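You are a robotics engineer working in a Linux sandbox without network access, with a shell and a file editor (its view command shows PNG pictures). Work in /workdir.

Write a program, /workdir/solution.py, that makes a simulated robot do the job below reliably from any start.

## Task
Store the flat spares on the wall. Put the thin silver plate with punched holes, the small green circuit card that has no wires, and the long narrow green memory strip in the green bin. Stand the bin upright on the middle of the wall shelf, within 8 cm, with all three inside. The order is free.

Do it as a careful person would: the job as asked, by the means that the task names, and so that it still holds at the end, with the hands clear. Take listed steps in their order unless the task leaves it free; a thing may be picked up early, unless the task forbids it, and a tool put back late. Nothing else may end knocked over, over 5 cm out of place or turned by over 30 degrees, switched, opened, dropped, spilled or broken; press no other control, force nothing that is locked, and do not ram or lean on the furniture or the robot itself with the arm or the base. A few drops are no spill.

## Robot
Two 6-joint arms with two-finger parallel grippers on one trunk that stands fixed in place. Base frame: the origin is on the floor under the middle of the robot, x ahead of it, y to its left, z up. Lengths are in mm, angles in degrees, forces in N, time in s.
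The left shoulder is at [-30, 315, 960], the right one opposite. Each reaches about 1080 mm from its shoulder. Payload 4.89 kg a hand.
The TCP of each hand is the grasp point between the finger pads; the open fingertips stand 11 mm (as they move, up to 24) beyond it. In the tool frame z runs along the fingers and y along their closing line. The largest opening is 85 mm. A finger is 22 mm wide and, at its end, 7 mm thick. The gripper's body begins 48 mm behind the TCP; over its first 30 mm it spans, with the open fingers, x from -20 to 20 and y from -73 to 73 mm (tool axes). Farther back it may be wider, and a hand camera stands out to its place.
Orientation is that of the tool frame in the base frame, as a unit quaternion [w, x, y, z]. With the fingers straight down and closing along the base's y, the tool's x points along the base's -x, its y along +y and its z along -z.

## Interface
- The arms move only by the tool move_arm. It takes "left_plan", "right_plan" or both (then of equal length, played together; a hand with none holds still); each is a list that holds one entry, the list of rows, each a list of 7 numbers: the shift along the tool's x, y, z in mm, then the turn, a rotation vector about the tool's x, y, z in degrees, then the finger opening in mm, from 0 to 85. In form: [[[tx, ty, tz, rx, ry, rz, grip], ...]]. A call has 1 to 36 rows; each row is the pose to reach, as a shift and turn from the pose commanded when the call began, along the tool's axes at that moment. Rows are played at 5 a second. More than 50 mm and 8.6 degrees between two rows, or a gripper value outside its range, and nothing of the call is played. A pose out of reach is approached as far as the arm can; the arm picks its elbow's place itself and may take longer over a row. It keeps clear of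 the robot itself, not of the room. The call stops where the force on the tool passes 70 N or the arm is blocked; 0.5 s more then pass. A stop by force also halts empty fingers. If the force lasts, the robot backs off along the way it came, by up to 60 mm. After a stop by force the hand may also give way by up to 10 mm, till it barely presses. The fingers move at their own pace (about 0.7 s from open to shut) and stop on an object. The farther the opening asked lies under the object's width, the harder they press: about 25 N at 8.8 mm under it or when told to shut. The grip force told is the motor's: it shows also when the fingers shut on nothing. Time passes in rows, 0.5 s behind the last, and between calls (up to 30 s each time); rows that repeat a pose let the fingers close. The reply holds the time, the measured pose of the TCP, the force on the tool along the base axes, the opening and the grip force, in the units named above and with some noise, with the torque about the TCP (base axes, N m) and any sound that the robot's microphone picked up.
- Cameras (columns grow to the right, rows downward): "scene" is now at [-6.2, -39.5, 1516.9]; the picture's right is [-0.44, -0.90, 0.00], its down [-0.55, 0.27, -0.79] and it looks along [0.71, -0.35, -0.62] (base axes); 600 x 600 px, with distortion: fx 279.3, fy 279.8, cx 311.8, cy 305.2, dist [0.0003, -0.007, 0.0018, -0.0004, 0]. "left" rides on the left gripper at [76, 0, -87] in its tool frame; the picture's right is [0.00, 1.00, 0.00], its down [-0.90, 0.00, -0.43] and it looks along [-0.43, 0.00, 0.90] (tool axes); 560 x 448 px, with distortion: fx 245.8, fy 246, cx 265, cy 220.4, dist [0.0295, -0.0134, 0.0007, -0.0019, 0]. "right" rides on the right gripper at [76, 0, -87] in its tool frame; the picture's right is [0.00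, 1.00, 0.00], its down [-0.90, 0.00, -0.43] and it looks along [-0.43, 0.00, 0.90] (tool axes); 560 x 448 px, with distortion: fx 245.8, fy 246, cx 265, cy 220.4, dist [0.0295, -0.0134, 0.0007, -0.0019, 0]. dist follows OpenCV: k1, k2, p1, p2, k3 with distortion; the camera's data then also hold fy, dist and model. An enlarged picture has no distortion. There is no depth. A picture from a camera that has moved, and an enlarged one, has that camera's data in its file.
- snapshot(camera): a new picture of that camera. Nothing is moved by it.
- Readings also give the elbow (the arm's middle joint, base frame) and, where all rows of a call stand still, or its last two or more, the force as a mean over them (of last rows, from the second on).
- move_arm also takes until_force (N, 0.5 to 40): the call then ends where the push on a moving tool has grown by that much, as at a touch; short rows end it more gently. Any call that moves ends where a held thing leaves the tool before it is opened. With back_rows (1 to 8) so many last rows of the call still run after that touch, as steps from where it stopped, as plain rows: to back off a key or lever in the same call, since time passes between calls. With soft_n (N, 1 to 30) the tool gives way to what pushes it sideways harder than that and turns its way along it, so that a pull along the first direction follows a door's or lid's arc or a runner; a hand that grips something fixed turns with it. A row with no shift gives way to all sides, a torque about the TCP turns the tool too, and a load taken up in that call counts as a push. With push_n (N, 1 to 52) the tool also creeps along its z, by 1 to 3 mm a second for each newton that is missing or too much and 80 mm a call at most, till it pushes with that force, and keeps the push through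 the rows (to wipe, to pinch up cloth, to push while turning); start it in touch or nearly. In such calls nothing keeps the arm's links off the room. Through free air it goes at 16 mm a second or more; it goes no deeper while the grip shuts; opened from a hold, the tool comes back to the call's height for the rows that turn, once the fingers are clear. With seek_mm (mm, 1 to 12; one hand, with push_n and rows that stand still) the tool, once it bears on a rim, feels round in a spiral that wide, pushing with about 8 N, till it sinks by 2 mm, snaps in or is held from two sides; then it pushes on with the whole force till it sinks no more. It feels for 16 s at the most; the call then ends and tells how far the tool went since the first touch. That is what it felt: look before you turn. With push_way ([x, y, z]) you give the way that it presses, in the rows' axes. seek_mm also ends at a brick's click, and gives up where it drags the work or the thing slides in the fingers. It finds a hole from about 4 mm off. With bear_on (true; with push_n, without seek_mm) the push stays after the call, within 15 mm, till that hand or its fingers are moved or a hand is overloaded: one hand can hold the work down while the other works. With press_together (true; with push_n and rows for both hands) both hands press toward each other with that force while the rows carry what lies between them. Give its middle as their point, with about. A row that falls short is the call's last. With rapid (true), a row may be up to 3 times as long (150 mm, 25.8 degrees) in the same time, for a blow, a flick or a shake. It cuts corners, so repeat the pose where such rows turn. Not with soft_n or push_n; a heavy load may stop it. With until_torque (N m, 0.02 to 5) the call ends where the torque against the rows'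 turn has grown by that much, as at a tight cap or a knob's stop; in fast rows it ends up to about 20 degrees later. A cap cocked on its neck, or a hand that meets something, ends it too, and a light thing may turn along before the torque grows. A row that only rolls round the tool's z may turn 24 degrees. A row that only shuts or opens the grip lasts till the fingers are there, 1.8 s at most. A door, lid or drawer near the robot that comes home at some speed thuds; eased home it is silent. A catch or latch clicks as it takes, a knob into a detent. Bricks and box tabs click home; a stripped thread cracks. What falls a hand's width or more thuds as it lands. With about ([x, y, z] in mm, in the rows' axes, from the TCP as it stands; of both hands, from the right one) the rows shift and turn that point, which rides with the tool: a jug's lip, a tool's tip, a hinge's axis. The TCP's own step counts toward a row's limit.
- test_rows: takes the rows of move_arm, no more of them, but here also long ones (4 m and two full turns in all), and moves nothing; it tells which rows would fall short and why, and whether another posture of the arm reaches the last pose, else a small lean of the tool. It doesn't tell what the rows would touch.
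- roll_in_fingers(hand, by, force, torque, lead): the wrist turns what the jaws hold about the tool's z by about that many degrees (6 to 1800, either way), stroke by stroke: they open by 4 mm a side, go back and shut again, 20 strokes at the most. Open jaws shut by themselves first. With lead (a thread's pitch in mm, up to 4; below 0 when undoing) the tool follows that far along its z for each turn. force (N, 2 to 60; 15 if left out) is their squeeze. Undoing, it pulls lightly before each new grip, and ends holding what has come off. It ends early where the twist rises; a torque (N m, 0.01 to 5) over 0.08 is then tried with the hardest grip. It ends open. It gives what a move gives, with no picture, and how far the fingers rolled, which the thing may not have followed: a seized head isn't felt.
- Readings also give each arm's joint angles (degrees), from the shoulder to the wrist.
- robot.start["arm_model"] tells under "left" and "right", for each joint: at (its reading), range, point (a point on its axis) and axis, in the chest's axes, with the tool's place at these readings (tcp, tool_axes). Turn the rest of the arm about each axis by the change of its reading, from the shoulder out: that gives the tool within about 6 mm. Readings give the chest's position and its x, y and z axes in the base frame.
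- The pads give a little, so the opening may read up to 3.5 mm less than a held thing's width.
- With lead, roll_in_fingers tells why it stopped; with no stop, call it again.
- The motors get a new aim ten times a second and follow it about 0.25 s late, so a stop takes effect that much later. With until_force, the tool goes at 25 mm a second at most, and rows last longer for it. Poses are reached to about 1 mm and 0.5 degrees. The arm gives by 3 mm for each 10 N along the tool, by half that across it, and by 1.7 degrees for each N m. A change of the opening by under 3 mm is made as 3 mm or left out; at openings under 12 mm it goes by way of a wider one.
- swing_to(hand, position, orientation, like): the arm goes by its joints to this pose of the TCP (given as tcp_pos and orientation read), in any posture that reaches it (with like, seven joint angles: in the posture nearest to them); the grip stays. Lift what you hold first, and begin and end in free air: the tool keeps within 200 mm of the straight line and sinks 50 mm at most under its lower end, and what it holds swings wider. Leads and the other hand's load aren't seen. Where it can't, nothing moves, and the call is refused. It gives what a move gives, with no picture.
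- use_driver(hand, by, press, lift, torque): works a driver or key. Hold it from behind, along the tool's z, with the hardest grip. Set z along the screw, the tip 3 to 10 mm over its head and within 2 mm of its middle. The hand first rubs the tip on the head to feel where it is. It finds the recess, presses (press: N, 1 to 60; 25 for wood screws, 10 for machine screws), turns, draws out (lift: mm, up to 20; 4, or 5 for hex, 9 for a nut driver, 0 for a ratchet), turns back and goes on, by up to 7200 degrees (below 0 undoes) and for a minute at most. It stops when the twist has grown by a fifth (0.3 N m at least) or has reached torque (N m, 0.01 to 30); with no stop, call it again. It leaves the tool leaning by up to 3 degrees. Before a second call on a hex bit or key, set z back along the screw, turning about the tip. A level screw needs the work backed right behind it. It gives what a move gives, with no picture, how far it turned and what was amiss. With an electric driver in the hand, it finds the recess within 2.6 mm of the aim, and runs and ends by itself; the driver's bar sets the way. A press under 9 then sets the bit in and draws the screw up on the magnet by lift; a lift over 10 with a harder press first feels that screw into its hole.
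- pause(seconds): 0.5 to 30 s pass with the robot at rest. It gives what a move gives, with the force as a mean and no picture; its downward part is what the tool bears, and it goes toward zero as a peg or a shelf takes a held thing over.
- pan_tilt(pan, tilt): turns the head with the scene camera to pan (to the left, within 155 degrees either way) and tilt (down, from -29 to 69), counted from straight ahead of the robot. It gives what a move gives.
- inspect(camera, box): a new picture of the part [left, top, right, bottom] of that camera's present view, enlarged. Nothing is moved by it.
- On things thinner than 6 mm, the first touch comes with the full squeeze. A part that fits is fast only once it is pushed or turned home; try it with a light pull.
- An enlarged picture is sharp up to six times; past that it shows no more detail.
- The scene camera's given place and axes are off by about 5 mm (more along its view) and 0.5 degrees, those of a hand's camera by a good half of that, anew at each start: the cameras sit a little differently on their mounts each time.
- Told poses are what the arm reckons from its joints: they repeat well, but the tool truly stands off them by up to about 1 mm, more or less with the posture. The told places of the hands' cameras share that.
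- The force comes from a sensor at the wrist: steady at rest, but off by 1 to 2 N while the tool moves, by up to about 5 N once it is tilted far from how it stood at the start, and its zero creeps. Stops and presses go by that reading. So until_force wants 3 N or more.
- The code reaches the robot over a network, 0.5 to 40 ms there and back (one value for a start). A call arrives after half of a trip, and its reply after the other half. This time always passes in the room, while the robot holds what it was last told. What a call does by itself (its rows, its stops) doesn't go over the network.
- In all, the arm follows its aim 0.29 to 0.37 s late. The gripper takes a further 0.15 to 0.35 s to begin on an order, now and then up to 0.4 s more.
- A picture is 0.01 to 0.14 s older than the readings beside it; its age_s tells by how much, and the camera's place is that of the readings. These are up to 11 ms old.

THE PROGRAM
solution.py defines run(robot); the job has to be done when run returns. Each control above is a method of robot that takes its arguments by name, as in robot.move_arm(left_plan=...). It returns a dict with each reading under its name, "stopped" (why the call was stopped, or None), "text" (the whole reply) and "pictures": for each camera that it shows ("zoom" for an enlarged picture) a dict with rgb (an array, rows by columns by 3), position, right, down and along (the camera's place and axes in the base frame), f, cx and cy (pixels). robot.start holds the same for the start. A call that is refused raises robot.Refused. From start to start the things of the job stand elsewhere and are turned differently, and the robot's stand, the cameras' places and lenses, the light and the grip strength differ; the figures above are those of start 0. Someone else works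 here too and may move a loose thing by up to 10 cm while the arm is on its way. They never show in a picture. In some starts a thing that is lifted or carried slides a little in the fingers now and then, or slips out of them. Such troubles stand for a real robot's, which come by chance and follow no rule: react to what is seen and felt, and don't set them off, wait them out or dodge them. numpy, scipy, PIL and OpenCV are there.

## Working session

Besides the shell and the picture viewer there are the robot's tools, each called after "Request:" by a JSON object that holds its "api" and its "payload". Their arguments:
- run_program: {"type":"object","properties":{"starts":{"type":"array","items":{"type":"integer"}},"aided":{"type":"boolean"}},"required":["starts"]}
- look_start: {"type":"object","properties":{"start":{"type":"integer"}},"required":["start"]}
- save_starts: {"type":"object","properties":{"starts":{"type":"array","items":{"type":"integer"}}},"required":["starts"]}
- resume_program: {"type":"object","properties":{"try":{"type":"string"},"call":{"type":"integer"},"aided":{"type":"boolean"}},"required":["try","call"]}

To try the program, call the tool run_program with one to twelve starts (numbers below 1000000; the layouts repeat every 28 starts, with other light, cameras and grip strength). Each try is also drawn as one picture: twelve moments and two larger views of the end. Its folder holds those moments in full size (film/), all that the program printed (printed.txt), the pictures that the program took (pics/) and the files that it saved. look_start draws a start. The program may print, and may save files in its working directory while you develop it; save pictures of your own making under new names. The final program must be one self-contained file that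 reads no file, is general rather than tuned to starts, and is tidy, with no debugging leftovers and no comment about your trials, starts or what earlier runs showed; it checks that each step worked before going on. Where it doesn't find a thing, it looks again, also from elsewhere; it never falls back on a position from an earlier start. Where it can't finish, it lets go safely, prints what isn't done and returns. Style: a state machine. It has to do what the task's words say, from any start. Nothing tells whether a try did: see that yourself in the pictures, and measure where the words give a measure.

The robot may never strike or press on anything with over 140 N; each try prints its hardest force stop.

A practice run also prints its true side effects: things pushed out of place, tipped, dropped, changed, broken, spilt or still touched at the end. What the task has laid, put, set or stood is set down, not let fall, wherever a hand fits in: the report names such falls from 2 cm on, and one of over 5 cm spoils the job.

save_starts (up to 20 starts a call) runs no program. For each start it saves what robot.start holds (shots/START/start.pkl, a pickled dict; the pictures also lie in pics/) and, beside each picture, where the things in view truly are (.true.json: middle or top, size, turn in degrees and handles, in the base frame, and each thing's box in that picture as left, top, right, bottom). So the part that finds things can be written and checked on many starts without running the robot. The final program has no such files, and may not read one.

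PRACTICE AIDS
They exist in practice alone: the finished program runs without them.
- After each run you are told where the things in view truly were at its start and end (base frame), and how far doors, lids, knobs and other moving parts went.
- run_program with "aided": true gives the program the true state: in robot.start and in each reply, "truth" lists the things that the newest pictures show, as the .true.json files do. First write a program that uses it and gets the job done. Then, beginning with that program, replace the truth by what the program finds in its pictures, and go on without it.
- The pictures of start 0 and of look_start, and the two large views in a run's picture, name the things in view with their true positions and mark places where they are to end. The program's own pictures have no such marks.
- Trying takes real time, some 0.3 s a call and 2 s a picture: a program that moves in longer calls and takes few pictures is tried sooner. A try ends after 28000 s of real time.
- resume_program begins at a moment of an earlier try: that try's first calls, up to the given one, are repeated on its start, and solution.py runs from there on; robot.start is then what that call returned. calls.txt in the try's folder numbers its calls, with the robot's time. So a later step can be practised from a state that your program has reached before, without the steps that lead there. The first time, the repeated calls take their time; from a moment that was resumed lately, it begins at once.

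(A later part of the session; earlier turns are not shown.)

```bash
cd /workdir && cat src/4_plan.py
```

```text
# ------------------------------------------------------------------ planning

LOOK_LEAN = 25      # has the hand's camera look straight down
FINGER_PLAY = 16    # opening beyond a part's width as the fingers go down beside it
RELEASE_PLAY = 6    # the same, as they let go of it in the bin
SKIM = 3            # of a part over the bench as it is drawn along
SAFE_INSET = 100    # of a part's middle from the bench's edge, as it is lifted high
EDGE_GAP = 6        # between that edge and the fingers,
EDGE_DEPTH = 19     # which reach that far below the part
BASE_BERTH = 330    # a hand that lifts a part keeps that far from the other arm's base
LAY_DIP = 8         # a part is tipped that much as it is laid, to bring its free end down
WALL_OPENING = 32   # as the fingers go over the bin's wall
SHELF_HOP = 35      # of the carried bin over the shelf
LEFT, FRONT, RIGHT = -1, 0, 1  # sides of the bench
SPOT_IN_BIN = {PLATE: 0, STRIP: -8, CARD: 35}


def box_gap(points, place, length, width, height):
    """The least distance of the points from a box that stands at place; under 0 inside it."""
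    beyond = abs(place.to_local(points) - height / 2 * UP) - np.array([length, width, height]) / 2
    return float(np.min(np.linalg.norm(np.maximum(beyond, 0), axis=1) + np.minimum(beyond.max(axis=1), 0)))


def gap_inside_bin(points, place):
    """The least distance from the bin's walls of points that reach into it."""
    u, v, z = place.to_local(points).T
    to_wall = np.minimum(BIN_LENGTH / 2 - abs(u), BIN_WIDTH / 2 - abs(v)) - BIN_WALL
    return float(np.min(np.maximum(to_wall, z - BIN_HEIGHT)))


def glide(stations):
    """Places along the way through the stations, the first among them."""
    places = stations[:1]
    for a, b in zip(stations, stations[1:]):
        count = int(max(np.linalg.norm(b.at - a.at) / 30, abs(b.yaw - a.yaw) / 16)) + 1
        places += [Place(a.at + share * (b.at - a.at), a.yaw + share * (b.yaw - a.yaw))
                   for share in np.linspace(0, 1, count + 1)[1:]]
    return places


@dataclass(frozen=True)
class Way:
    """A way to do a step: its cost, the arm, the poses that it must reach, and the step's plan."""
    cost: float
    arm: Arm
    poses: list
    plan: object


@dataclass(frozen=True)
class Hold:
    """How a hand takes hold of a part that lies at place, and the places that it takes it through."""
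    place: Place
    pose: Pose
    opening: float
    stations: tuple = ()

    def pose_at(self, place):
        return self.pose.riding(self.place, place)

    @property
    def end(self):
        return self.pose_at(self.stations[-1])

    def overhang(self, part):
        """How far the part's free end is from the fingers."""
        return np.linalg.norm((self.place.at - self.pose.at)[:2]) + part.length / 2


@dataclass(frozen=True)
class BinCarry:
    """The poses by which one hand takes the bin by an end wall and stands it on the shelf."""
    grip: Pose
    lifted: Pose
    stand: Pose

    @property
    def approach(self):
        return self.grip.drawn_back(40).shifted(45 * UP)

    @property
    def over_shelf(self):
        return self.stand.shifted(SHELF_HOP * UP)

    @property
    def poses(self):
        return [self.approach, self.grip, self.lifted, self.over_shelf, self.stand, self.stand.drawn_back(100)]


class World:
    """What has been seen and felt so far."""

    def __init__(self):
        self.bench_height = USUAL_BENCH_HEIGHT
        self.bench_doubt = 30
        self.bench = BenchMap()
        self.edges = {}       # side: that edge of the bench
        self.bin = None
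        self.shelf = None
        self.lying = {}       # part: its place on the bench
        self.stored = set()   # the parts seen in the bin
        self.misses = []      # poses from which the fingers got no hold
        self.shelved = False

    def on_bench(self, point):
        return np.r_[point[:2], self.bench_height]

    def level(self, place):
        return replace(place, at=self.on_bench(place.at), pitch=0.0, roll=0.0)

    def hover(self, pose):
        return pose.at_height(self.bench_height + TRAVEL_HEIGHT)

    def aloft(self, pose, overhang):
        """The pose raised till a held part clears the bin's rim even if it swings down."""
        return pose.at_height(self.bench_height + BIN_HEIGHT + overhang + 35)

    @property
    def bin_is_up(self):
        return self.bin.at[2] > self.shelf.at[2] - BIN_HEIGHT

    def shelf_gap(self, points):
        """The least distance of the points from the shelf, its brackets and the room below them."""
        return box_gap(points + 300 * UP, self.shelf, SHELF_LENGTH + 20, SHELF_DEPTH + 20, 300)

    def gap(self, points, but=None):
        """The least distance of the points from the shelf, the bin and the loose parts."""
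        gaps = [self.shelf_gap(points), box_gap(points, self.level(self.bin), BIN_LENGTH, BIN_WIDTH, BIN_HEIGHT)]
        gaps += [box_gap(points, self.level(place), part.length, part.width, part.height)
                 for part, place in self.lying.items() if part != but]
        return min(gaps)

    def inset(self, points):
        """How far each point is in from the nearest edge of the bench."""
        return np.min([edge.inset(points) for edge in self.edges.values()], axis=0)

    def clutter(self, points):
        """The share of the points that lies neither over bare bench nor beyond an edge."""
        return float(np.mean(~self.bench.is_bare(points) & (self.inset(points) > 15)))


class Planner:
    """Lists the ways to do each step."""

    def __init__(self, world, arms):
        self.world, self.arms = world, arms

    @staticmethod
    def ways(arms, poses, plan, cost=0.0):
        """A way for each arm that reaches the poses. Tight joints, turning and waking an arm add cost."""
        for arm in arms if cost < np.inf else ():
            slack = min(map(arm.kinematics.slack, poses))
            if slack > 0:
                turning = abs(wrap(poses[0].yaw - arm.pose.yaw)) / 60
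                yield Way(cost + max(0, 6 - slack) + turning + 4 * arm.is_at(arm.rest), arm, poses, plan)

    def crowding(self, pose, opening, part):
        """A cost for how tight it is round a hand that is down on the bench; infinite if it won't fit."""
        if any(pose.is_like(miss) for miss in self.world.misses):
            return np.inf
        points = pose.to_base(hand_points(opening))
        gap = self.world.gap(points, but=part)
        low = points[points[:, 2] < self.world.bench_height + BIN_HEIGHT]
        return np.inf if gap < 5 else max(0, 15 - gap) + 8 * self.world.clutter(low)

    def lookouts(self, spot, height, side):
        """Poses that have a hand's camera look straight down at a spot, best on that side of the hand."""
        inward = self.world.shelf.yaw + 90 + 90 * side
        for yaw in range(0, 360, 30):
            pose = Pose(self.world.on_bench(spot) + height * UP + 32 * heading(yaw), yaw, LOOK_LEAN)
            if self.world.shelf_gap(pose.to_base(hand_points(WIDE_OPEN))) > 60:
                yield from self.ways(self.arms, [pose], pose, abs(wrap(yaw - inward)) / 40)

    def opening_for(self, part):
        """How wide the fingers go down beside the part; wider after each miss."""
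        return min(part.width + FINGER_PLAY + 5 * min(len(self.world.misses), 2), WIDE_OPEN)

    def edge_grips(self, part, place):
        """(cost, pose) with the pads reaching below the part where it juts over an edge of the bench."""
        for edge, gap, lean in product(self.world.edges.values(), (EDGE_GAP, EDGE_GAP + 6), (0, 10, 20)):
            skew = wrap(place.yaw - edge.yaw - 90, 180)
            yaw, slant = edge.yaw + 90 + skew, np.radians(abs(skew))
            back = (edge.inset(place.at) + gap) / np.cos(slant) + (part.width / 2 + 15) * np.tan(slant)
            if abs(skew) < 15 and back < min(part.length / 2 - 15, 2 * part.inset):
                back += EDGE_DEPTH * np.tan(np.radians(lean))
                corner = place.at - back * heading(yaw) - EDGE_DEPTH * UP
                yield (gap + lean) / 4, Pose.corner_on(corner, yaw, lean, part.width)

    def part_grips(self, part, place):
        """Holds deep enough to carry the part by; they take it in from the edges as it leaves the bench."""
        world, opening = self.world, self.opening_for(part)
        inward = sum(max(0, SAFE_INSET - edge.inset(place.at)) * heading(edge.yaw + 90)
                     for edge in world.edges.values())
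        stations = Place(place.at + 25 * UP, place.yaw), Place(place.at + inward + 45 * UP, place.yaw)
        arms = [arm for arm, other in zip(self.arms, reversed(self.arms))
                if np.linalg.norm((place.at - other.kinematics.base)[:2]) > BASE_BERTH]
        for cost, pose in self.edge_grips(part, place):
            hold = Hold(place, pose, opening, stations)
            cost += max(self.crowding(pose, opening, part), self.crowding(hold.end, part.width, part))
            poses = [world.hover(pose), pose, hold.end, world.aloft(hold.end, hold.overhang(part))]
            for way in self.ways(arms, poses, hold, cost):
                if any(self.part_lays(way.arm, part, hold)):
                    yield way

    def part_lays(self, arm, part, hold):
        """Poses that have the held part, or the fingers below it, on the bin's floor."""
        place = self.world.level(self.world.bin)
        room = int((BIN_LENGTH - part.length) / 2 - BIN_WALL - 10)
        for about, spot in product((0, 180), range(-room, room + 1, 5)):
            lay = hold.pose_at(Place(place.to_base((spot, 0, BIN_WALL + EDGE_DEPTH)), place.yaw + about))
            lay = replace(lay, lean=lay.lean + LAY_DIP)
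            gap = gap_inside_bin(lay.to_base(hand_points(part.width + RELEASE_PLAY) * (1, 0, 1)), place)
            if gap > 4:
                cost = abs(spot - SPOT_IN_BIN[part]) / 10 + max(0, 12 - gap)
                yield from self.ways([arm], [self.world.aloft(lay, hold.overhang(part)), lay], lay, cost)

    def is_clear(self, part, path):
        """Whether the part can be drawn along the bench through these places."""
        body = footprint(part.length, part.width, 12) + UP
        swept = np.vstack([place.to_base(body) for place in path[1:]])
        fresh = swept[np.any(abs(path[0].to_local(swept)) > body.max(axis=0) + 12, axis=1)]
        return (self.world.gap(swept, but=part) > min(4, self.world.gap(path[0].to_base(body), but=part) - 1)
                and (len(fresh) < 20 or self.world.clutter(fresh) < 0.3))

    def jutting_places(self, part):
        """(cost, place) wherever the part could be gripped as it juts over an edge."""
        places = [Place(self.world.on_bench(edge.to_base((spot, part.inset, 0))), edge.yaw - 90)
                  for edge in self.world.edges.values() for spot in edge.spots[::5]]
        costs = [min((way.cost for way in self.part_grips(part, place)), default=np.inf) for place in places]
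        return [(cost, place) for cost, place in zip(costs, places) if cost < np.inf]

    def pinches(self, part, place):
        """The best ways to set the pads' corners on the bench, to either side of the part."""
        opening, ways = self.opening_for(part), []
        for about, lean, eighths in product((0, 180), (25, 15, 35, 5, -5, -15, -25), range(-2, 3)):
            spot = place.to_base((eighths * part.length / 8, 0, 0))
            if self.world.inset(spot) > 12:
                pose = Pose.corner_on(spot, place.yaw + about, lean, opening)
                cost = self.crowding(pose, opening, part) + abs(lean - 22) / 8 + 5 * abs(eighths)
                ways += self.ways(self.arms, [self.world.hover(pose), pose], Hold(place, pose, opening), cost)
        return sorted(ways, key=lambda way: way.cost)[:30]

    def part_tracks(self, part, place, targets):
        """(cost, stations) that take the part to a target; it is turned before it gets to the edge."""
        period = 360 if part.lopsided else 180
        for cost, target in targets:
            swing = wrap(target.yaw - place.yaw, period)
            for yaw in (place.yaw + swing, place.yaw + swing - np.copysign(period, swing)):
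                short, goal = Place(target.to_base((-25, 0, 0)), yaw), Place(target.at, yaw)
                length = np.linalg.norm(goal.at - place.at) / 40 + abs(yaw - place.yaw) / 30
                for middle in (Place((place.at + short.at) / 2, yaw), Place(short.at, place.yaw)):
                    yield cost + length, (middle, short, goal)

    def part_shifts(self, part, place, targets=None):
        """Pinches on the part's long edges that draw it along the bench till it juts over an edge."""
        pinches = self.pinches(part, place)
        if not pinches:
            return
        tracks = self.part_tracks(part, place, self.jutting_places(part) if targets is None else targets)
        for cost, stations in sorted(tracks, key=lambda track: track[0]):
            path = glide([place, *stations])
            for pinch in pinches if self.is_clear(part, path) else ():
                hold = replace(pinch.plan, stations=stations)
                if all(pinch.arm.kinematics.slack(hold.pose_at(station)) > 1 for station in reversed(path)):
                    poses = [hold.pose_at(station) for station in path]
                    tight = max(self.crowding(pose, hold.opening, part) for pose in poses[1:])
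                    poses = [self.world.hover(poses[0]), *poses, self.world.hover(poses[-1])]
                    way = next(self.ways([pinch.arm], poses, hold, pinch.cost + cost + tight), None)
                    if way:
                        yield way
                        break

    def part_slides(self, part, place):
        """Presses with shut fingertips that slide the part to where the fingers can get round it."""
        targets = self.jutting_places(part)
        for distance, way in product((35, 60, 90, 130, 180), range(0, 360, 30)):
            goal = Place(place.at + distance * heading(way), place.yaw)
            if not (self.world.inset(goal.at) > 40 and self.is_clear(part, glide([place, goal]))
                    and any(self.part_shifts(part, goal, targets))):
                continue
            presses = []
            for yaw, lean in product(range(0, 360, 30), (10, 25, 45, -25)):
                hold = Hold(place, Pose.corner_on(place.at + 2 * UP, place.yaw + yaw, lean, 0), 0, (goal,))
                poses = [self.world.hover(hold.pose), hold.pose, hold.end, self.world.hover(hold.end)]
                tight = max(self.crowding(pose, 0, part) for pose in poses[1:3])
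                presses += self.ways(self.arms, poses, hold, tight + distance / 30 + abs(lean - 10) / 20)
            yield from sorted(presses, key=lambda way: way.cost)[:3]

    def is_hemmed_in(self, part):
        """Whether the part is known to lie where it can be neither gripped nor drawn to an edge."""
        if part not in self.world.lying:
            return False
        place = self.world.level(self.world.lying[part])
        return not (any(self.part_grips(part, place)) or any(self.part_shifts(part, place)))

    def wall_lookouts(self, arm, spot):
        """Poses high up near the arm's base that have its camera look toward a spot on the wall."""
        base = arm.kinematics.base
        yaw = bearing(spot - base)
        for radius in (480, 520):
            pose = Pose(base + radius * heading(yaw) + 490 * UP, yaw, -48)
            yield from self.ways([arm], [pose], pose, radius / 10)

    def bin_carries(self):
        """Ways to carry the bin. The hand leans along the gripped wall: that reaches the shelf."""
        world, shelf = self.world, self.world.shelf
        source = world.bin if world.bin_is_up else world.level(world.bin)
        along, away, _ = shelf.to_local(source.at)
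        rises = [away] if world.bin_is_up else [min(away, -260), -260]
        leans = [sign * lean for sign in (-1, 1) for lean in range(25, 60, 5)]
        for end, side, lean, about, rise in product((-1, 1), (-90, 90), leans, (0, 180), rises):
            sine, cosine = np.sin(np.radians(lean)), np.cos(np.radians(lean))
            depth = 48 * cosine - 20 * abs(sine) - 5  # keeps the gripper's body off the rim
            wall = source.to_base((end * (BIN_LENGTH - BIN_WALL) / 2, 0, BIN_HEIGHT - depth))
            grip = Pose(wall + 6 * sine * heading(source.yaw + side), source.yaw + side, lean)
            carry = BinCarry(grip, grip.riding(source, Place(shelf.to_base((along, rise, SHELF_HOP)), source.yaw)),
                             grip.riding(source, Place(shelf.at, shelf.yaw + about)))
            yield from self.ways(self.arms, carry.poses, carry, abs(abs(lean) - 35) / 5 + abs(rise - away) / 70)
```

```bash
cd /workdir && cat src/2_see.py
```

```text
# ------------------------------------------------------------------ seeing

PART_MATCH = 0.62   # least correlation of a part's pattern with a picture from afar,
CLOSE_MATCH = 0.70  # with one from right above it,
INNER_MATCH = 0.60  # with one of the bin's inside,
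MARKS_MATCH = 0.50  # and of its marks alone, without its outline
BIN_MATCH = 0.66    # least share of the bin's visible outline that runs along a green edge


class View:
    """A picture with its camera's model and colour maps that don't depend on the light.

    Colours count from that of the pale background: the bench round bench_spot, if one is given.
    """

    def __init__(self, picture, bench_spot=None):
        self.position = np.array(picture["position"], float)
        self.axes = np.array([picture["right"], picture["down"], picture["along"]], float)
        self.focal = np.array([picture["f"], picture.get("fy", picture["f"])], float)
        self.centre = np.array([picture["cx"], picture["cy"]], float)
        self.distortion = np.array(picture.get("dist", np.zeros(5)), float)
        smooth = cv2.GaussianBlur(np.asarray(picture["rgb"], np.float32), (0, 0), 0.9)
        red, green, blue = np.moveaxis(np.log(smooth + 4), 2, 0)
        light = (red + green + blue) / 3
        layers = np.array([light, green - (red + blue) / 2, blue - red])
        background = layers.reshape(3, -1)
        if bench_spot is not None:
            pixels = self.project(level_grid(bench_spot, 250, 5).reshape(-1, 3))
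            pixels = pixels[sample(light, pixels) > 0]
            if len(pixels) > 500:
                background = np.array([sample(layer, pixels) for layer in layers])
        low, high = np.percentile(background[0], (70, 95))
        pale = np.median(background[:, (background[0] >= low) & (background[0] <= high)], axis=1)
        self.light, self.green, self.blue = layers - pale[:, None, None]
        self.visible = np.ones(light.shape, np.float32)

    def project(self, points):
        local = (np.asarray(points) - self.position) @ self.axes.T
        x, y = np.moveaxis(local[..., :2] / np.maximum(local[..., 2:], 1.0), -1, 0)
        k1, k2, p1, p2, k3 = self.distortion
        r2 = np.minimum(x * x + y * y, 3.0)
        radial = 1 + r2 * (k1 + r2 * (k2 + r2 * k3)) + np.clip(2 * p1 * y + 2 * p2 * x, -0.1, 0.1)
        return self.centre + self.focal * np.stack([x * radial + p2 * r2, y * radial + p1 * r2], -1)

    def rays(self, pixels):
        flat = ((np.asarray(pixels, float) - self.centre) / self.focal).reshape(-1, 1, 2)
        flat = cv2.undistortPoints(flat, np.eye(3), self.distortion)[:, 0]
        return np.c_[flat, np.ones(len(flat))] @ self.axes

    def on_level(self, pixels, height):
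        rays = self.rays(pixels)
        return self.position + rays * (height - self.position[2]) / np.minimum(rays[:, 2:], -1e-3)

    def hide(self, points):
        """Leave out of all fits what lies behind the convex body with these corners."""
        outline = cv2.convexHull(np.clip(self.project(points), -5000, 5000).astype(np.int32))
        cv2.fillConvexPoly(self.visible, outline, 0)

    def hide_beyond(self, edge):
        """Leave out of all fits what is seen past an edge of the bench."""
        rays = self.rays(np.argwhere(np.ones_like(self.visible))[:, ::-1])
        outward = np.cross(edge.at - self.position, heading(edge.yaw))
        self.visible *= (rays @ outward < 0).reshape(self.visible.shape)

    def colour_of(self, part, in_bin):
        """How much each pixel has the part's colour rather than that under it, about 0 to 1."""
        green = np.clip(self.green / 0.25, 0, 1)
        if not part.silver:
            return green
        return 1 - green if in_bin else np.clip(-self.green / 0.05, -0.4, 1.6) * (self.light > -0.9)


def sample(image, pixels):
    return map_coordinates(image, [pixels[..., 1], pixels[..., 0]], order=1)


def level_grid(middle, radius, pitch):
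    steps = np.arange(-round(radius / pitch), round(radius / pitch) + 1) * pitch
    x, y = np.meshgrid(steps, steps, indexing="ij")
    return np.asarray(middle) + np.stack([x, y, np.zeros_like(x)], -1)


def pattern(part, points, softness):
    """1 where the part shows its own colour, 0 on its marks and around it."""
    def inside(u0, u1, v0, v1):
        u, v = points[..., 0], points[..., 1]
        depth = np.minimum(np.minimum(u - u0, u1 - u), np.minimum(v - v0, v1 - v))
        return np.clip(0.5 + depth / softness, 0, 1)

    body = inside(-part.length / 2, part.length / 2, -part.width / 2, part.width / 2)
    return np.clip(body - sum(inside(*mark) for mark in part.marks), 0, 1).astype(np.float32)


def footprint(length, width, pitch):
    u, v = np.meshgrid(np.linspace(-length / 2, length / 2, int(length / pitch) + 2),
                       np.linspace(-width / 2, width / 2, int(width / pitch) + 2))
    return np.c_[u.ravel(), v.ravel(), np.zeros(u.size)]


@lru_cache(maxsize=None)
def turned_patterns(part, pitch, margin):
    """(yaw, pattern less its mean, area that it covers) all round."""
    stack = []
    for yaw in range(0, 360, 8):
        points = level_grid(np.zeros(3), part.length / 2 + 18, pitch) @ turn("z", yaw)
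        area = ((abs(points[..., 0]) < part.length / 2 + margin)
                & (abs(points[..., 1]) < part.width / 2 + margin))
        drawn = pattern(part, points, 2.5 * pitch)
        drawn = (drawn - drawn[area].mean()) * area
        stack.append((yaw, drawn / np.linalg.norm(drawn), area.astype(np.float32)))
    return stack


class PartMatcher:
    """Correlates a part's pattern, and a margin round it, with a view."""

    def __init__(self, view, part, in_bin=False):
        self.view, self.part = view, part
        self.colour = view.colour_of(part, in_bin)
        self.margin = 0 if in_bin and not part.silver else 10

    def fit(self, guess, steps=(3, 3, 0, 3, 0, 0), margin=None):
        view, part = self.view, self.part
        margin = self.margin if margin is None else margin
        points = footprint(part.length + 2 * margin, part.width + 2 * margin, 2.0)
        pixel = np.linalg.norm(guess.at - view.position) / view.focal[0]
        drawn = pattern(part, points, max(3.0, 3.5 * pixel))

        def match(place):
            pixels = view.project(place.to_base(points + UP))
            weight = sample(view.visible, pixels)
            if weight.mean() < 0.5:
                return weight.mean() - 1
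            spread = np.cov(drawn, sample(self.colour, pixels), aweights=weight)
            return spread[0, 1] / np.sqrt((spread[0, 0] + 1e-6) * (spread[1, 1] + 0.01))

        return climb(match, guess, steps)

    def find(self, middle, radius, pitch=3.0):
        """The best match on the level of middle, within radius of it."""
        grid = level_grid(middle, radius + self.part.length / 2, pitch)
        plan = sample(self.colour * self.view.visible, self.view.project(grid)).astype(np.float32)
        best, yaws = np.zeros_like(plan), np.zeros_like(plan)
        for yaw, drawn, area in turned_patterns(self.part, pitch, self.margin):
            total, squares = cv2.filter2D(plan, -1, area), cv2.filter2D(plan * plan, -1, area)
            spread = np.maximum(squares - total ** 2 / area.sum(), 0) + 0.01 * area.sum()
            match = cv2.filter2D(plan, -1, drawn) / np.sqrt(spread)
            yaws[match > best] = yaw
            best = np.maximum(best, match)
        best[np.linalg.norm(grid - middle, axis=-1) > radius] = 0
        fits = []
        for _ in range(4):
            peak = np.unravel_index(best.argmax(), best.shape)
            fits += [self.fit(Place(grid[peak], float(yaws[peak]) + about)) for about in (0, 180)]
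            best[np.linalg.norm(grid - grid[peak], axis=-1) < 4 * pitch] = 0
        return max(fits, key=lambda place: place.score)

    def identify(self, middle, radius):
        """From close by: the part's place, its height too, if both outline and marks agree; or None."""
        place = self.fit(self.find(middle, radius), (3, 3, 5, 3, 0, 0))
        marks = self.fit(place, (1, 1, 0, 1, 0, 0), margin=0)
        return place if place.score > CLOSE_MATCH and marks.score > MARKS_MATCH else None


def shows_in_bin(view, part, bin_place):
    matcher = PartMatcher(view, part, in_bin=True)
    place = matcher.find(bin_place.at + 2 * BIN_WALL * UP, (BIN_LENGTH - part.length) / 2 + 35, pitch=2.0)
    corners = bin_place.to_local(place.to_base(footprint(part.length, part.width, part.length)))
    within = np.all(abs(corners[:, :2]) < np.array([BIN_LENGTH, BIN_WIDTH]) / 2 + 8)
    return within and matcher.fit(place, (2, 2, 4, 2, 0, 0)).score > INNER_MATCH


@lru_cache(maxsize=None)
def bin_corners(grown=0.0):
    corners = []
    for angle in range(0, 360, 90):
        middle = np.sign(heading(angle + 45)) * (BIN_LENGTH / 2 - BIN_CORNER, BIN_WIDTH / 2 - BIN_CORNER, 0)
        corners += [middle + (BIN_CORNER + grown) * heading(angle + part) + height * UP
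                    for part in (0, 30, 60, 90) for height in (0, BIN_HEIGHT)]
    return np.array(corners)


def bin_outline(view, place):
    """Evenly spaced pixels on the bin's outline, and the outward normal at each."""
    hull = cv2.convexHull(view.project(place.to_base(bin_corners())).astype(np.float32))[:, 0]
    hull = np.vstack([hull, hull[:1]])
    run = np.r_[0, np.cumsum(np.linalg.norm(np.diff(hull, axis=0), axis=1))]
    stations = np.linspace(0, run[-1], 240, endpoint=False)
    pixels = np.c_[np.interp(stations, run, hull[:, 0]), np.interp(stations, run, hull[:, 1])]
    along = np.roll(pixels, -1, 0) - np.roll(pixels, 1, 0)
    return pixels, along[:, ::-1] * (1, -1) / (np.linalg.norm(along, axis=1, keepdims=True) + 1e-9)


def fit_bin(views, guess, steps=(1, 1, 0, 0.5, 0, 0)):
    """Refine the bin's place till its outline has green inside and none outside in all views."""
    greens = [np.clip((view.green - 0.06) / 0.12, 0, 1) for view in views]

    def match(place, band, shares=(0.25, 0.5, 0.75, 1.0)):
        found = counted = 0.0
        for view, green in zip(views, greens):
            pixels, normals = bin_outline(view, place)
            reach = max(3.5, band * view.focal[0] / np.linalg.norm(guess.at - view.position))
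            offsets = normals * reach * np.array(shares)[:, None, None]
            weight = sample(view.visible, pixels - offsets) * sample(view.visible, pixels + offsets)
            found += np.mean(weight * (sample(green, pixels - offsets) - sample(green, pixels + offsets)))
            counted += np.mean(weight)
        return found / max(counted, 0.3)

    place = guess
    for band in (40, 20, 9):
        place = climb(lambda trial: match(trial, band), place, np.array(steps) * band / 2)
    return replace(place, score=match(place, 9, (0.75, 1.0)))


def find_bin(view, height):
    """The best match for the bin standing on that level, or None if nothing large is green."""
    mask = ((view.green > np.maximum(0.11, -view.blue / 2)) & (view.visible > 0)).astype(np.uint8)
    mask = cv2.morphologyEx(mask, cv2.MORPH_OPEN, np.ones((3, 3)))
    fits = []
    for contour in cv2.findContours(mask, cv2.RETR_EXTERNAL, cv2.CHAIN_APPROX_SIMPLE)[0]:
        points = view.on_level(contour[:, 0], height + 0.7 * BIN_HEIGHT)
        middle, sides, yaw = cv2.minAreaRect(points[:, :2].astype(np.float32))
        if min(sides) > 0.5 * BIN_WIDTH and 0.7 * BIN_LENGTH < max(sides) < 2.2 * BIN_LENGTH:
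            fits += [fit_bin([view], Place(np.r_[middle, height], yaw + extra)) for extra in (0, 45, 90, 135)]
    return max(fits, key=lambda place: place.score, default=None)


def find_shelf(view, bench_height):
    """The middle of the shelf's top, from the ends of its level blue front edge; or None.

    The place's second axis points at the wall; its score is the edge's length in pixels.
    """
    mask = ((view.blue > 0.35) & (view.light < -0.5) & (view.visible > 0)).astype(np.uint8)
    wall = (view.blue < 0.2) * (view.light > -0.8) * view.visible
    count, labels, stats, _ = cv2.connectedComponentsWithStats(cv2.dilate(mask, np.ones((3, 5))))
    labels *= mask
    found = []
    for label in range(1, count):
        if stats[label, cv2.CC_STAT_WIDTH] < 80:
            continue
        pixels = np.argwhere(labels == label)[:, ::-1].astype(float)
        middle = pixels.mean(axis=0)
        along, across = np.linalg.svd(pixels - middle, full_matrices=False)[2]
        run = (pixels - middle) @ along
        beyond = middle + np.outer(np.r_[run.min() - np.arange(4, 9), run.max() + np.arange(4, 9)], along)
        if sample(wall, beyond).min() < 0.5:  # an end is hidden or out of the picture
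            continue
        rays = view.rays(middle + np.outer([run.min() - 1, run.max() + 1], along))
        if rays[:, 2].max() > -0.05:
            continue
        rays /= -rays[:, 2:]
        ends = rays * SHELF_LENGTH / np.linalg.norm(rays[1] - rays[0])
        thickness = np.ptp(pixels @ across) * SHELF_LENGTH / np.ptp(run)
        edge = view.position + ends.mean(axis=0) + SHELF_THICKNESS / 2 * UP
        if 0.5 < thickness / SHELF_THICKNESS < 3 and edge[2] > bench_height + 2 * BIN_HEIGHT:
            yaw = bearing(ends[1] - ends[0])
            yaw += 180 * (heading(yaw + 90) @ ends[0] < 0)
            found.append(Place(edge + SHELF_DEPTH / 2 * heading(yaw + 90), wrap(yaw), score=np.ptp(run)))

    def elevation(shelf):
        return (shelf.at - view.position)[2] / np.linalg.norm(shelf.at - view.position)

    return max(found, key=elevation, default=None)


def find_edge(view, guess, doubt):
    """The edge of the bench within doubt of a guess, where its blue face meets its pale top; or None."""
    along, across = np.arange(-400, 401, 5), np.arange(-doubt - 20, doubt + 21)
    grid = np.stack([*np.meshgrid(along, across), np.zeros((len(across), len(along)))], -1)
    band = round(4 * np.linalg.norm(guess.at - view.position) / view.focal[0])
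    layers = view.blue - np.maximum(view.green - 0.1, 0), view.light, view.visible
    found = []
    for yaw in guess.yaw + np.arange(-4, 4.1, 0.2):
        pixels = view.project(Place(guess.at, yaw).to_base(grid))
        blue, light, visible = (sample(layer, pixels) for layer in layers)
        pale_beyond = np.roll((light > -0.6) & (visible > 0.99), -band, axis=0)
        drop = (np.clip(blue - np.roll(blue, -band, axis=0), 0, 1) * pale_beyond * visible)[:-band]
        row = drop.mean(axis=1).argmax()
        shown = drop[row] > 0.15
        spots = along[binary_erosion(binary_closing(shown, np.ones(9)), np.ones(25))]
        if len(spots) > 10:
            fall = np.diff(blue[row:row + band + 1, shown].mean(axis=1))
            at = Place(guess.at, yaw).to_base((0, across[row] + fall.argmin() + 0.5, 0))
            found.append(Edge(at, yaw, score=drop[row].mean(), spots=tuple(spots)))
    return max(found, key=lambda edge: edge.score, default=None)


class BenchMap:
    """Where the bench is bare, as last seen from above."""
    PITCH, RADIUS = 5, 1100

    def __init__(self):
        self.points = level_grid(np.zeros(3), self.RADIUS, self.PITCH)
        self.bare = np.zeros(self.points.shape[:2], np.float32)

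    def update(self, view, height):
        pixels = view.project(self.points + height * UP)
        plain = (abs(view.green) < 0.08) & (abs(view.blue) < 0.35) & (abs(view.light) < 0.45)
        plain = cv2.medianBlur(sample(plain.astype(np.float32), pixels), 3)
        known = (sample(view.visible, pixels) > 0.99) & (sample(view.green, pixels) < 0.08)
        self.bare[known] = plain[known]

    def is_bare(self, points):
        return sample(self.bare, (points[:, 1::-1] + self.RADIUS) / self.PITCH) > 0.5
```

```bash
cd /workdir && cat src/3_move.py; cat dev/trace.py dev/lib.py dev/edit.py
```

```text
# ------------------------------------------------------------------ moving

WIDE_OPEN = 85
PAD_HALF_WIDTH = 11
MOST_ROWS, ROW_TURN = 36, 8.0
TRAVEL_HEIGHT = 160  # of the TCP over the bench: the hand clears all that stands there


def tip_reach(opening):
    """How far the fingertips stand beyond the TCP: they swing forward on links as they shut."""
    return np.sqrt(57.5 ** 2 - (opening / 2 - 5.7) ** 2) - 33


def finger_blocks(opening):
    """Convex blocks, as corners in the tool frame, that hold the fingers and their links."""
    half, tip = opening / 2, tip_reach(opening)
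    sections = ((PAD_HALF_WIDTH, half, half + 8, tip), (PAD_HALF_WIDTH, half, half + 16, tip - 35),
                (19, half, half + 32, tip - 46), (20, 0, 62 + opening / 10, -75))
    return [np.array([(x, side * y, z) for width, inner, outer, z in pair
                      for x in (-width, width) for y in (inner, outer)])
            for side in (-1, 1) for pair in zip(sections, sections[1:])]


@lru_cache(maxsize=None)
def hand_points(opening):
    """Points, in the tool frame, all over the fingers, the gripper's body, its camera and the wrist."""
    points = [np.linspace(a, b, 6) for block in finger_blocks(opening) for a, b in product(block, block)]
    points += [[radius * heading(angle) + z * UP for angle in range(0, 360, 20)]
               for radius, levels in ((40, range(-80, -180, -15)), (60, range(-180, -320, -20))) for z in levels]
    points.append(list(product((58, 78, 98), (-18, 0, 18), (-80, -100, -120))))
    return np.unique(np.vstack(points).round(), axis=0)


@dataclass(frozen=True)
class Pose:
    """A pose of the TCP with a level closing line. The wrist leans toward the heading of yaw."""
    at: np.ndarray
    yaw: float
    lean: float

    @classmethod
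    def corner_on(cls, point, yaw, lean, opening):
        """The pose that has the pads' low corners to either side of a point; if upright, those ahead."""
        corner = (PAD_HALF_WIDTH if lean < 0 else -PAD_HALF_WIDTH, 0, tip_reach(opening))
        return cls(point - cls(point, yaw, lean).axes @ corner, yaw, lean)

    @cached_property
    def axes(self):
        return turn("ZY", (self.yaw, self.lean)) * (-1, 1, -1)

    def to_base(self, points):
        return self.at + np.asarray(points) @ self.axes.T

    def is_like(self, other):
        return np.linalg.norm(self.at - other.at) < 4 and np.allclose(self.axes, other.axes, atol=0.1)

    def shifted(self, shift):
        return replace(self, at=self.at + shift)

    def at_height(self, height):
        return self.shifted((height - self.at[2]) * UP)

    def drawn_back(self, distance):
        return self.shifted(-distance * self.axes[:, 2])

    def riding(self, source, target):
        """This pose after the hand has carried a level thing from one place to another."""
        swing = target.yaw - source.yaw
        return Pose(target.at + turn("z", swing) @ (self.at - source.at), self.yaw + swing, self.lean)


def between(start, end, step, pivot=None):
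    """Poses from start to end, a row apart: straight, but bowed round an upright axis at pivot."""
    line = np.linspace(start.at, end.at, 100)
    if pivot is not None:
        spokes = (line - pivot) * (1, 1, 0)
        radii = np.linalg.norm(spokes, axis=1)
        line += spokes * np.maximum(np.linspace(radii[0], radii[-1], 100).clip(max=520) / radii - 1, 0)[:, None]
    run = np.r_[0, np.cumsum(np.linalg.norm(np.diff(line, axis=0), axis=1))]
    count = max(run[-1] / step, np.hypot(end.yaw - start.yaw, end.lean - start.lean) / ROW_TURN, 1)
    return [Pose(np.array([np.interp(share * run[-1], run, column) for column in line.T]),
                 start.yaw + share * (end.yaw - start.yaw), start.lean + share * (end.lean - start.lean))
            for share in np.linspace(0, 1, int(np.ceil(count)) + 1)[1:]]


class Kinematics:
    """Closed-form joint angles of one arm, elbow up and wrist outward."""

    def __init__(self, model, chest):
        base, shoulder, _, elbow, wrist1, wrist2, wrist3 = np.array(model["point"], float)
        across, along_tool = np.array(model["axis"], float)[[1, 6]]
        self.base = base + chest
        self.upper_arm = np.linalg.norm(np.cross(elbow - shoulder, across))
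        self.forearm = np.linalg.norm(np.cross(wrist1 - elbow, across))
        self.side_step = (wrist3 - base) @ across
        self.wrist = np.linalg.norm(np.cross(wrist3 - wrist2, along_tool))
        self.hand = abs((np.array(model["tcp"]) - wrist2) @ along_tool)

    def slack(self, pose):
        """How many degrees the tightest joint has left at this pose; under 0 if it is out of reach."""
        x, y, z = pose.axes.T
        wrist = pose.at - self.hand * z - self.base
        radius = np.linalg.norm(wrist[:2])
        if radius < 1.5 * abs(self.side_step):
            return -90.0
        swing = bearing(wrist) - np.degrees(np.arcsin(self.side_step / radius))
        across = heading(swing + 90)
        link = np.cross(z, across) / np.linalg.norm(np.cross(z, across))
        out, up = (wrist - self.wrist * link) @ heading(swing), (wrist - self.wrist * link)[2]
        bend = (out ** 2 + up ** 2 - self.upper_arm ** 2 - self.forearm ** 2) / (2 * self.upper_arm * self.forearm)
        elbow = np.degrees(np.arccos(np.clip(bend, -1, 1)))
        roll = np.degrees(np.arctan2(x @ across, y @ across))
        return float(min(elbow - 15, 158 - elbow, 168 - abs(roll), 120 - abs(swing), (radius - 250) / 10))

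    def route(self, start, end, step=40):
        """Poses that take the tool from start to end, turning it the way that the wrist allows."""
        shortest = wrap(end.yaw - start.yaw)
        for swing in (shortest, shortest - 360 * np.sign(shortest)):
            poses = between(start, replace(end, yaw=start.yaw + swing), step, self.base)
            if min(map(self.slack, poses)) > min(-2, self.slack(start) - 1):
                return poses
        return None


class Blocked(Exception):
    """A move through what should have been free air didn't get to its end."""


class Arm:
    """One arm and its hand: moves, readings and pictures."""

    def __init__(self, robot, side):
        self.robot, self.side, self.reading = robot, side, robot.start
        self.kinematics = Kinematics(robot.start["arm_model"][side], np.array(robot.start["chest position"]))
        self.opening = WIDE_OPEN
        outward = 60 if side == "left" else -60
        self.rest = Pose(self.kinematics.base + 320 * heading(outward) + 400 * UP, outward, 0)

    def read(self, name):
        return np.array(self.reading[f"{self.side}_{name}"], float)

    @property
    def axes(self):
        return Rotation.from_quat(np.roll(self.read("orientation"), -1)).as_matrix()

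    @property
    def pose(self):
        x, y, z = self.axes.T
        return Pose(self.read("tcp_pos"), bearing(y) - 90, float(np.degrees(np.arctan2(x[2], -z[2]))))

    def holds(self, width=None):
        """Whether the fingers press on something; if a width is given, on something about that wide."""
        least, most = (max(width - 3.5, 1), width + 4) if width else (1, WIDE_OPEN)
        return self.read("finger_force") > 3 and least < self.read("gripper_width") < most

    def rows(self, poses):
        at, axes = self.read("tcp_pos"), self.axes
        rows, last = [], np.zeros(3)
        for pose in poses:
            twist = Rotation.from_matrix(axes.T @ pose.axes).as_rotvec(degrees=True)
            if np.linalg.norm(twist - last) > 180:  # past half a turn, it counts on the same way round
                twist -= 360 * twist / np.linalg.norm(twist)
            rows.append([*((pose.at - at) @ axes).tolist(), *twist.tolist(), float(self.opening)])
            last = twist
        return rows

    def play(self, rows, **options):
        """Play rows; True if nothing stopped them."""
        self.reading = self.robot.move_arm(**{f"{self.side}_plan": [rows]}, **options)
        return not self.reading["stopped"]

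    def follow(self, poses, **options):
        """Go through the poses, settling at the end of each call; True if nothing stopped the tool."""
        for first in range(0, len(poses), MOST_ROWS - 1):
            rows = self.rows(poses[first:first + MOST_ROWS - 1])
            if not self.play(rows + rows[-1:], **options):
                return False
        return True

    def line_to(self, target, step, start=None):
        start = start or self.pose
        return between(start, replace(target, yaw=start.yaw + wrap(target.yaw - start.yaw)), step)

    def is_at(self, target):
        return np.linalg.norm(self.pose.at - target.at) < 6

    def move(self, target, step=25, **options):
        """Go straight to the target; True if the tool got there."""
        return self.follow(self.line_to(target, step), **options) and self.is_at(target)

    def pass_through(self, targets, step):
        """Go straight from each target to the next, without a halt."""
        poses = [self.pose]
        for target in targets:
            poses += self.line_to(target, step, poses[-1])
        self.follow(poses[1:])

    def travel(self, target, step=40):
        """Swing to the target; True if the tool got there."""
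        poses = self.kinematics.route(self.pose, target, step)
        return poses is not None and self.follow(poses) and (self.is_at(target) or self.move(target))

    def can_visit(self, targets):
        """Whether the arm gets through these poses in turn without meeting the robot itself."""
        path = [self.pose]
        for target in targets:
            leg = self.kinematics.route(path[-1], target)
            if leg is None:
                return False
            path += leg
        rows = self.rows(path[1:])
        rows = rows[::-int(np.ceil(len(rows) / MOST_ROWS))][::-1]
        return "fall short" not in self.robot.test_rows(**{f"{self.side}_plan": [rows]})["text"]

    def lower_to_touch(self, expected, leeway, force=4):
        """Sink till something bears the tool, creeping within leeway of where that is expected.

        Gives how far above the expected pose the tool was stopped, or None if it wasn't.
        """
        poses = self.line_to(expected.at_height(min(expected.at[2] + leeway, self.pose.at[2])), 20)
        poses += between(poses[-1], poses[-1].at_height(expected.at[2] - leeway), 1.5)
        return None if self.follow(poses, until_force=force) else self.pose.at[2] - expected.at[2]

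    def set_fingers(self, opening, press_down=None):
        """Open or shut the fingers in place, if asked while pressing them down with that force."""
        rows, options = [], {}
        if press_down:
            rows = [[0.0] * 6 + [float(self.opening)]] * 3
            options = dict(push_n=press_down, push_way=(-UP @ self.axes).tolist())
        self.opening = opening
        self.play(rows + [[0.0] * 6 + [float(opening)]] * 3, **options)

    def press_along(self, target, force):
        """Press down with that force, and go straight to the target while keeping it up."""
        self.follow([self.pose] * 5 + self.line_to(target, 6), push_n=force, push_way=(-UP @ self.axes).tolist())

    def set_down(self, pose, leeway, overhang=0.0):
        """Lower the held thing till it rests within leeway of that pose; True if it does.

        One that juts out by overhang may have swung down. If it comes to stand on that end,
        it is laid over about it.
        """
        for _ in range(5):
            early = self.lower_to_touch(pose, leeway, force=4 if overhang else 7)
            if early is None or not self.holds() or early > leeway + overhang + 5:
                return False
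            if early < leeway + 5:
                return True
            ahead = min(overhang - np.sqrt(max(overhang ** 2 - early ** 2, 0)), 70)
            standing = pose.shifted(early * UP)
            self.move(standing.shifted(10 * UP))
            self.move(standing.shifted(10 * UP + ahead * heading(pose.yaw)), until_force=4)
            self.press_along(standing.shifted(10 * UP), 8)
        return False

    def look(self, bench_spot=None):
        return self.view_of(self.robot.snapshot(camera=self.side)["pictures"][self.side], bench_spot)

    def view_of(self, picture, bench_spot=None):
        """A picture of this hand's camera, with the hand itself left out."""
        view = View(picture, bench_spot)
        palm = np.array(list(product((-40, 40), (-40, 40), (-68, -85))))
        for block in finger_blocks(self.read("gripper_width")) + [palm]:
            view.hide(self.read("tcp_pos") + block @ self.axes.T)
        view.visible = cv2.erode(view.visible, np.ones((15, 15)))
        return view




# ---- development trace (not part of the final program)
import json as _json, time as _time, builtins as _b
_T={};_F=open('trace.txt','w');_S=[]
def _p(*a): _b.print(*a,file=_F,flush=True)
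def print(*a): _p('!!',*a);_b.print(*a)
def _f(x): return np.round(np.asarray(x,float),1).tolist()
class _Spy:
    def __init__(s,robot):
        s._r=robot;s.start=robot.start;s.Refused=robot.Refused;s.n=0;s.log=[];s.state='';s._note('start',robot.start)
    def _note(s,name,r):
        t=r.get('truth') or []
        t=t['things'] if isinstance(t,dict) else t
        t={x['name']:x for x in t if x['name'] in ('port plate','memory module','scrap card','board bin','parts shelf')}
        _T.update(t)
        if 'left_tcp_pos' in r: s.last={k:v for k,v in r.items() if k.startswith(('left_','right_'))}
        if r.get('pictures'):
            s.log.append(dict(n=s.n,state=s.state,cams=list(r['pictures']),truth=t,reading=s.last))
            _json.dump(s.log,open('log.json','w'))
    def __getattr__(s,name):
        def call(**k):
            s.n+=1;r=getattr(s._r,name)(**k);s._note(name,r)
            if name=='move_arm':
                a='left' if 'left_plan' in k else 'right'
                extra=[l[:75].replace('the force on the tool changed by as much as','touch') for l in r['text'].split('\n') if not l.startswith(('time','left_','right_','chest','head','left joints','right joints'))]
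                _p(f"     {s.n} t{r['time']} {a[0]} n{len(k[a+'_plan'][0])} {r[a+'_tcp_pos']} F{r[a+'_ft_force']} w{r[a+'_gripper_width']}/{r[a+'_finger_force']}",*extra)
            elif name=='test_rows':
                if 'short' in r['text']: _p('     test',list(k)[0][0],r['text'][:150].replace('\n',' '))
            else: _p(f'     {s.n} {name} #{len(s.log)-1}')
            return r
        return call
_NAMES={PLATE:('port plate',90),STRIP:('memory module',0),CARD:('scrap card',0),'bin':('board bin',90),'shelf':('parts shelf',0),'edge':('',0)}
def _err(key,p):
    if isinstance(p,tuple): return _err(key,p[0])+f' spots {len(p[1])}'
    if not p: return 'none'
    o=f"{_f(p.at)} yaw {p.yaw:.1f} score {p.score:.2f}"+(f" tilts {p.pitch:.1f} {p.roll:.1f}" if p.tilt else '')
    if hasattr(p,'spots'): o+=f' spots {p.spots[0]}..{p.spots[-1]} ({len(p.spots)})'
    t=_T.get(_NAMES.get(key,('',))[0])
    if t:
        c=t.get('top') or [*t['centre'][:2],t['foot_top_z'][0]]
        o+=f" ERR {_f(p.at-c)} {wrap(p.yaw-t['yaw']-_NAMES[key][1],180):.1f} tilt {t.get('tilt')}"
    return o
def _spy(f,name,key):
    def g(*a,**k):
        _spy.depth+=1
        try: r=f(*a,**k)
        finally: _spy.depth-=1
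        kk=key if isinstance(key,str) else key(a)
        if not _spy.depth or k.get('margin')==0: _p('   ',name,getattr(kk,'name',''),_err(kk,r))
        return r
    return g
_spy.depth=0
for _n,_k in (('fit_bin','bin'),('find_bin','bin'),('find_shelf','shelf'),('find_edge','edge')): globals()[_n]=_spy(globals()[_n],_n,_k)
for _n in ('find','fit','identify'): setattr(PartMatcher,_n,_spy(getattr(PartMatcher,_n),_n,lambda a:a[0].part))
def _spy_state(name):
    f=getattr(Job,name)
    def g(self):
        self.robot.state=f"{name} {self.part.name if self.part else ''}";_p('==',self.robot.state,f'cpu {_time.process_time():.0f}')
        _S.append(name.split('_')[0][:4]+(name.split('_')[-1][0].upper() if '_' in name else ''));return f(self)
    setattr(Job,name,g)
for _s in State: _spy_state(_s.name.lower())
def run(robot):
    try: Job(_Spy(robot)).run()
    finally: _b.print(' '.join(_S))
import pickle,json,glob,time,sys,os
exec(''.join(open(f).read() for f in sorted(glob.glob('/workdir/src/[1-5]_*.py'))))
np.set_printoptions(precision=1,suppress=True,linewidth=200)
def load(f):
    p={k:(np.array(v) if isinstance(v,list) else v) for k,v in json.load(open(f+'.json')).items()};p['rgb']=cv2.imread(f+'.png')[...,::-1].copy();return p
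NAMES={PLATE:('port plate',90),STRIP:('memory module',180),CARD:('scrap card',0),'bin':('board bin',90)}
def tplace(e,key):
    t=e['truth'].get(NAMES[key][0])
    return t and Place(np.array([*t['centre'][:2],t['foot_top_z'][0]]),t['yaw']+NAMES[key][1])
def entries(run):
    for e,f in zip(json.load(open(run+'/log.json'))[1:],sorted(glob.glob(run+'/pics/*.png'))[3:]):
        e['file']=f[:-4];yield e
def earm(e,side=None):
    a=Arm.__new__(Arm);a.side=side or e['cams'][0];a.reading=e['reading'];return a
def eview(e,spot=None):
    p=load(e['file'])
    return earm(e).view_of(p,spot) if e['cams'][0] in('left','right') else View(p,spot)
def gray(a): return np.repeat((np.clip(a,0,1)*255).astype(np.uint8)[...,None],3,2).copy()
def sub(f,a,b):
    f='/workdir/src/'+f;s=open(f).read();assert s.count(a)==1,(f,a,s.count(a));open(f,'w').write(s.replace(a,b))
def span(f,a,z,b):
    f='/workdir/src/'+f;s=open(f).read();i=s.index(a);j=s.index(z,i+1) if z else len(s);open(f,'w').write(s[:i]+b+s[j:])
```

```bash
cd /workdir && grep -n "circuit card" runs/018_start35/trace.txt | head -5; awk '/== approach_part circuit card/{c++} c>=1 && c<=5' runs/018_start35/trace.txt | cut -c1-190 | head -70
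```

```text
25:    find circuit card [457.0, -408.3, 747.1] yaw 338.6 score 0.84 ERR [8.0, -9.3, -12.9] 1.6 tilt 0
26:    find circuit card [455.8, -403.7, 747.1] yaw 337.9 score 0.84 ERR [6.8, -4.7, -12.9] 0.9 tilt 0
120:== measure_edge circuit card cpu 17
124:== approach_part circuit card cpu 17
128:    fit circuit card [452.1, -401.6, 756.6] yaw 337.7 score 0.79 ERR [3.1, -2.6, -3.4] 0.7 tilt 0
== approach_part circuit card cpu 17
     79 t170.6 r n8 [462.5, -411.5, 922.5] F[-0.3, 0.4, 0.0] w85.2/0.0
     80 snapshot #15
    fit_bin  [459.4, -167.6, 759.7] yaw 64.0 score 0.18 ERR [29.4, 2.4, -0.3] -26.0 tilt 0
    fit circuit card [452.1, -401.6, 756.6] yaw 337.7 score 0.79 ERR [3.1, -2.6, -3.4] 0.7 tilt 0
    identify circuit card [452.2, -401.6, 756.6] yaw 337.7 score 0.90 ERR [3.2, -2.6, -3.4] 0.7 tilt 0
     81 t175.2 r n16 [220.1, -696.4, 1359.2] F[0.5, 1.3, 0.1] w85.2/0.1
     test l left hand would fall short: row 15, 16, 17, 18, 19, 20, 21, 22, 23, 24, 25, 26 (row 15: the arm would meet the other arm; short by 5.0 mm and 0.0 degr
== approach_part circuit card cpu 18
     test l left hand would fall short: row 15, 16, 17, 18, 19, 20, 21, 22, 23, 24, 25, 26 (row 15: the arm would meet the other arm; short by 5.0 mm and 0.0 degr
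     test l left hand would fall short: row 16, 17, 18, 19, 20, 21, 22, 23, 24, 25, 26 (row 16: the arm would meet the other arm; short by 56.0 mm and 8.0 degrees
     87 t179.6 r n16 [457.0, -402.9, 919.8] F[-0.2, -0.4, 0.7] w85.2/0.0
     88 snapshot #16
    fit_bin  [451.5, -172.0, 759.7] yaw 63.7 score 0.17 ERR [21.5, -2.0, -0.3] -26.3 tilt 0
    fit circuit card [452.0, -401.7, 756.9] yaw 337.7 score 0.79 ERR [3.0, -2.7, -3.1] 0.7 tilt 0
    identify circuit card [452.1, -401.7, 756.9] yaw 337.6 score 0.89 ERR [3.1, -2.7, -3.1] 0.6 tilt 0
     89 t184.3 r n16 [220.2, -696.3, 1360.6] F[1.1, 0.9, -0.2] w85.2/0.1
     test l left hand would fall short: row 15, 16, 17, 18, 19, 20, 21, 22, 23, 24, 25, 26 (row 15: the arm would meet the other arm; short by 5.0 mm and 0.0 degr
== approach_part circuit card cpu 19
     test l left hand would fall short: row 15, 16, 17, 18, 19, 20, 21, 22, 23, 24, 25, 26 (row 15: the arm would meet the other arm; short by 5.0 mm and 0.0 degr
     test l left hand would fall short: row 16, 17, 18, 19, 20, 21, 22, 23, 24, 25, 26 (row 16: the arm would meet the other arm; short by 56.0 mm and 8.0 degrees
     95 t188.8 r n16 [456.1, -403.1, 919.7] F[0.3, -0.1, 0.4] w85.2/0.0
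     96 snapshot #17
    fit_bin  [505.1, -155.9, 759.7] yaw 46.2 score 0.25 ERR [75.1, 14.1, -0.3] -43.8 tilt 0
    fit circuit card [452.1, -401.8, 756.6] yaw 337.5 score 0.78 ERR [3.1, -2.8, -3.4] 0.5 tilt 0
    identify circuit card [452.2, -401.8, 756.6] yaw 337.3 score 0.89 ERR [3.2, -2.8, -3.4] 0.3 tilt 0
     97 t193.5 r n16 [221.8, -696.6, 1360.7] F[0.8, 0.2, -0.5] w85.2/0.2
     test l left hand would fall short: row 15, 16, 17, 18, 19, 20, 21, 22, 23, 24, 25, 26 (row 15: the arm would meet the other arm; short by 5.0 mm and 0.0 degr
== approach_part circuit card cpu 20
     test l left hand would fall short: row 15, 16, 17, 18, 19, 20, 21, 22, 23, 24, 25, 26 (row 15: the arm would meet the other arm; short by 5.0 mm and 0.0 degr
     test l left hand would fall short: row 16, 17, 18, 19, 20, 21, 22, 23, 24, 25, 26 (row 16: the arm would meet the other arm; short by 56.0 mm and 8.0 degrees
     103 t197.9 r n16 [458.8, -403.7, 921.2] F[-0.4, 0.0, 0.5] w85.2/0.0
     104 snapshot #18
    fit_bin  [451.1, -171.1, 759.7] yaw 65.2 score 0.17 ERR [21.1, -1.1, -0.3] -24.8 tilt 0
    fit circuit card [452.1, -401.7, 756.4] yaw 337.5 score 0.78 ERR [3.1, -2.7, -3.6] 0.5 tilt 0
    identify circuit card [452.2, -401.7, 756.4] yaw 337.5 score 0.89 ERR [3.2, -2.7, -3.6] 0.5 tilt 0
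     105 t202.7 r n16 [218.7, -695.1, 1360.1] F[0.5, 1.1, -0.6] w85.2/0.0
     test l left hand would fall short: row 15, 16, 17, 18, 19, 20, 21, 22, 23, 24, 25, 26 (row 15: the arm would meet the other arm; short by 5.0 mm and 0.0 degr
== approach_part circuit card cpu 22
     test l left hand would fall short: row 15, 16, 17, 18, 19, 20, 21, 22, 23, 24, 25, 26 (row 15: the arm would meet the other arm; short by 5.0 mm and 0.0 degr
     test l left hand would fall short: row 16, 17, 18, 19, 20, 21, 22, 23, 24, 25, 26 (row 16: the arm would meet the other arm; short by 55.0 mm and 8.0 degrees
     111 t207.1 r n16 [455.2, -404.3, 919.6] F[-0.7, -0.2, 1.3] w85.2/0.0
     112 snapshot #19
    fit_bin  [518.5, -164.1, 759.7] yaw 35.8 score 0.24 ERR [88.5, 5.9, -0.3] -54.2 tilt 0
    fit circuit card [451.9, -401.7, 756.7] yaw 337.6 score 0.78 ERR [2.9, -2.7, -3.3] 0.6 tilt 0
    identify circuit card [452.0, -401.7, 756.7] yaw 337.6 score 0.89 ERR [3.0, -2.7, -3.3] 0.6 tilt 0
     113 t211.8 r n16 [222.4, -697.2, 1359.3] F[0.3, 0.6, 0.2] w85.2/0.0
     test l left hand would fall short: row 15, 16, 17, 18, 19, 20, 21, 22, 23, 24, 25, 26 (row 15: the arm would meet the other arm; short by 5.0 mm and 0.0 degr
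```

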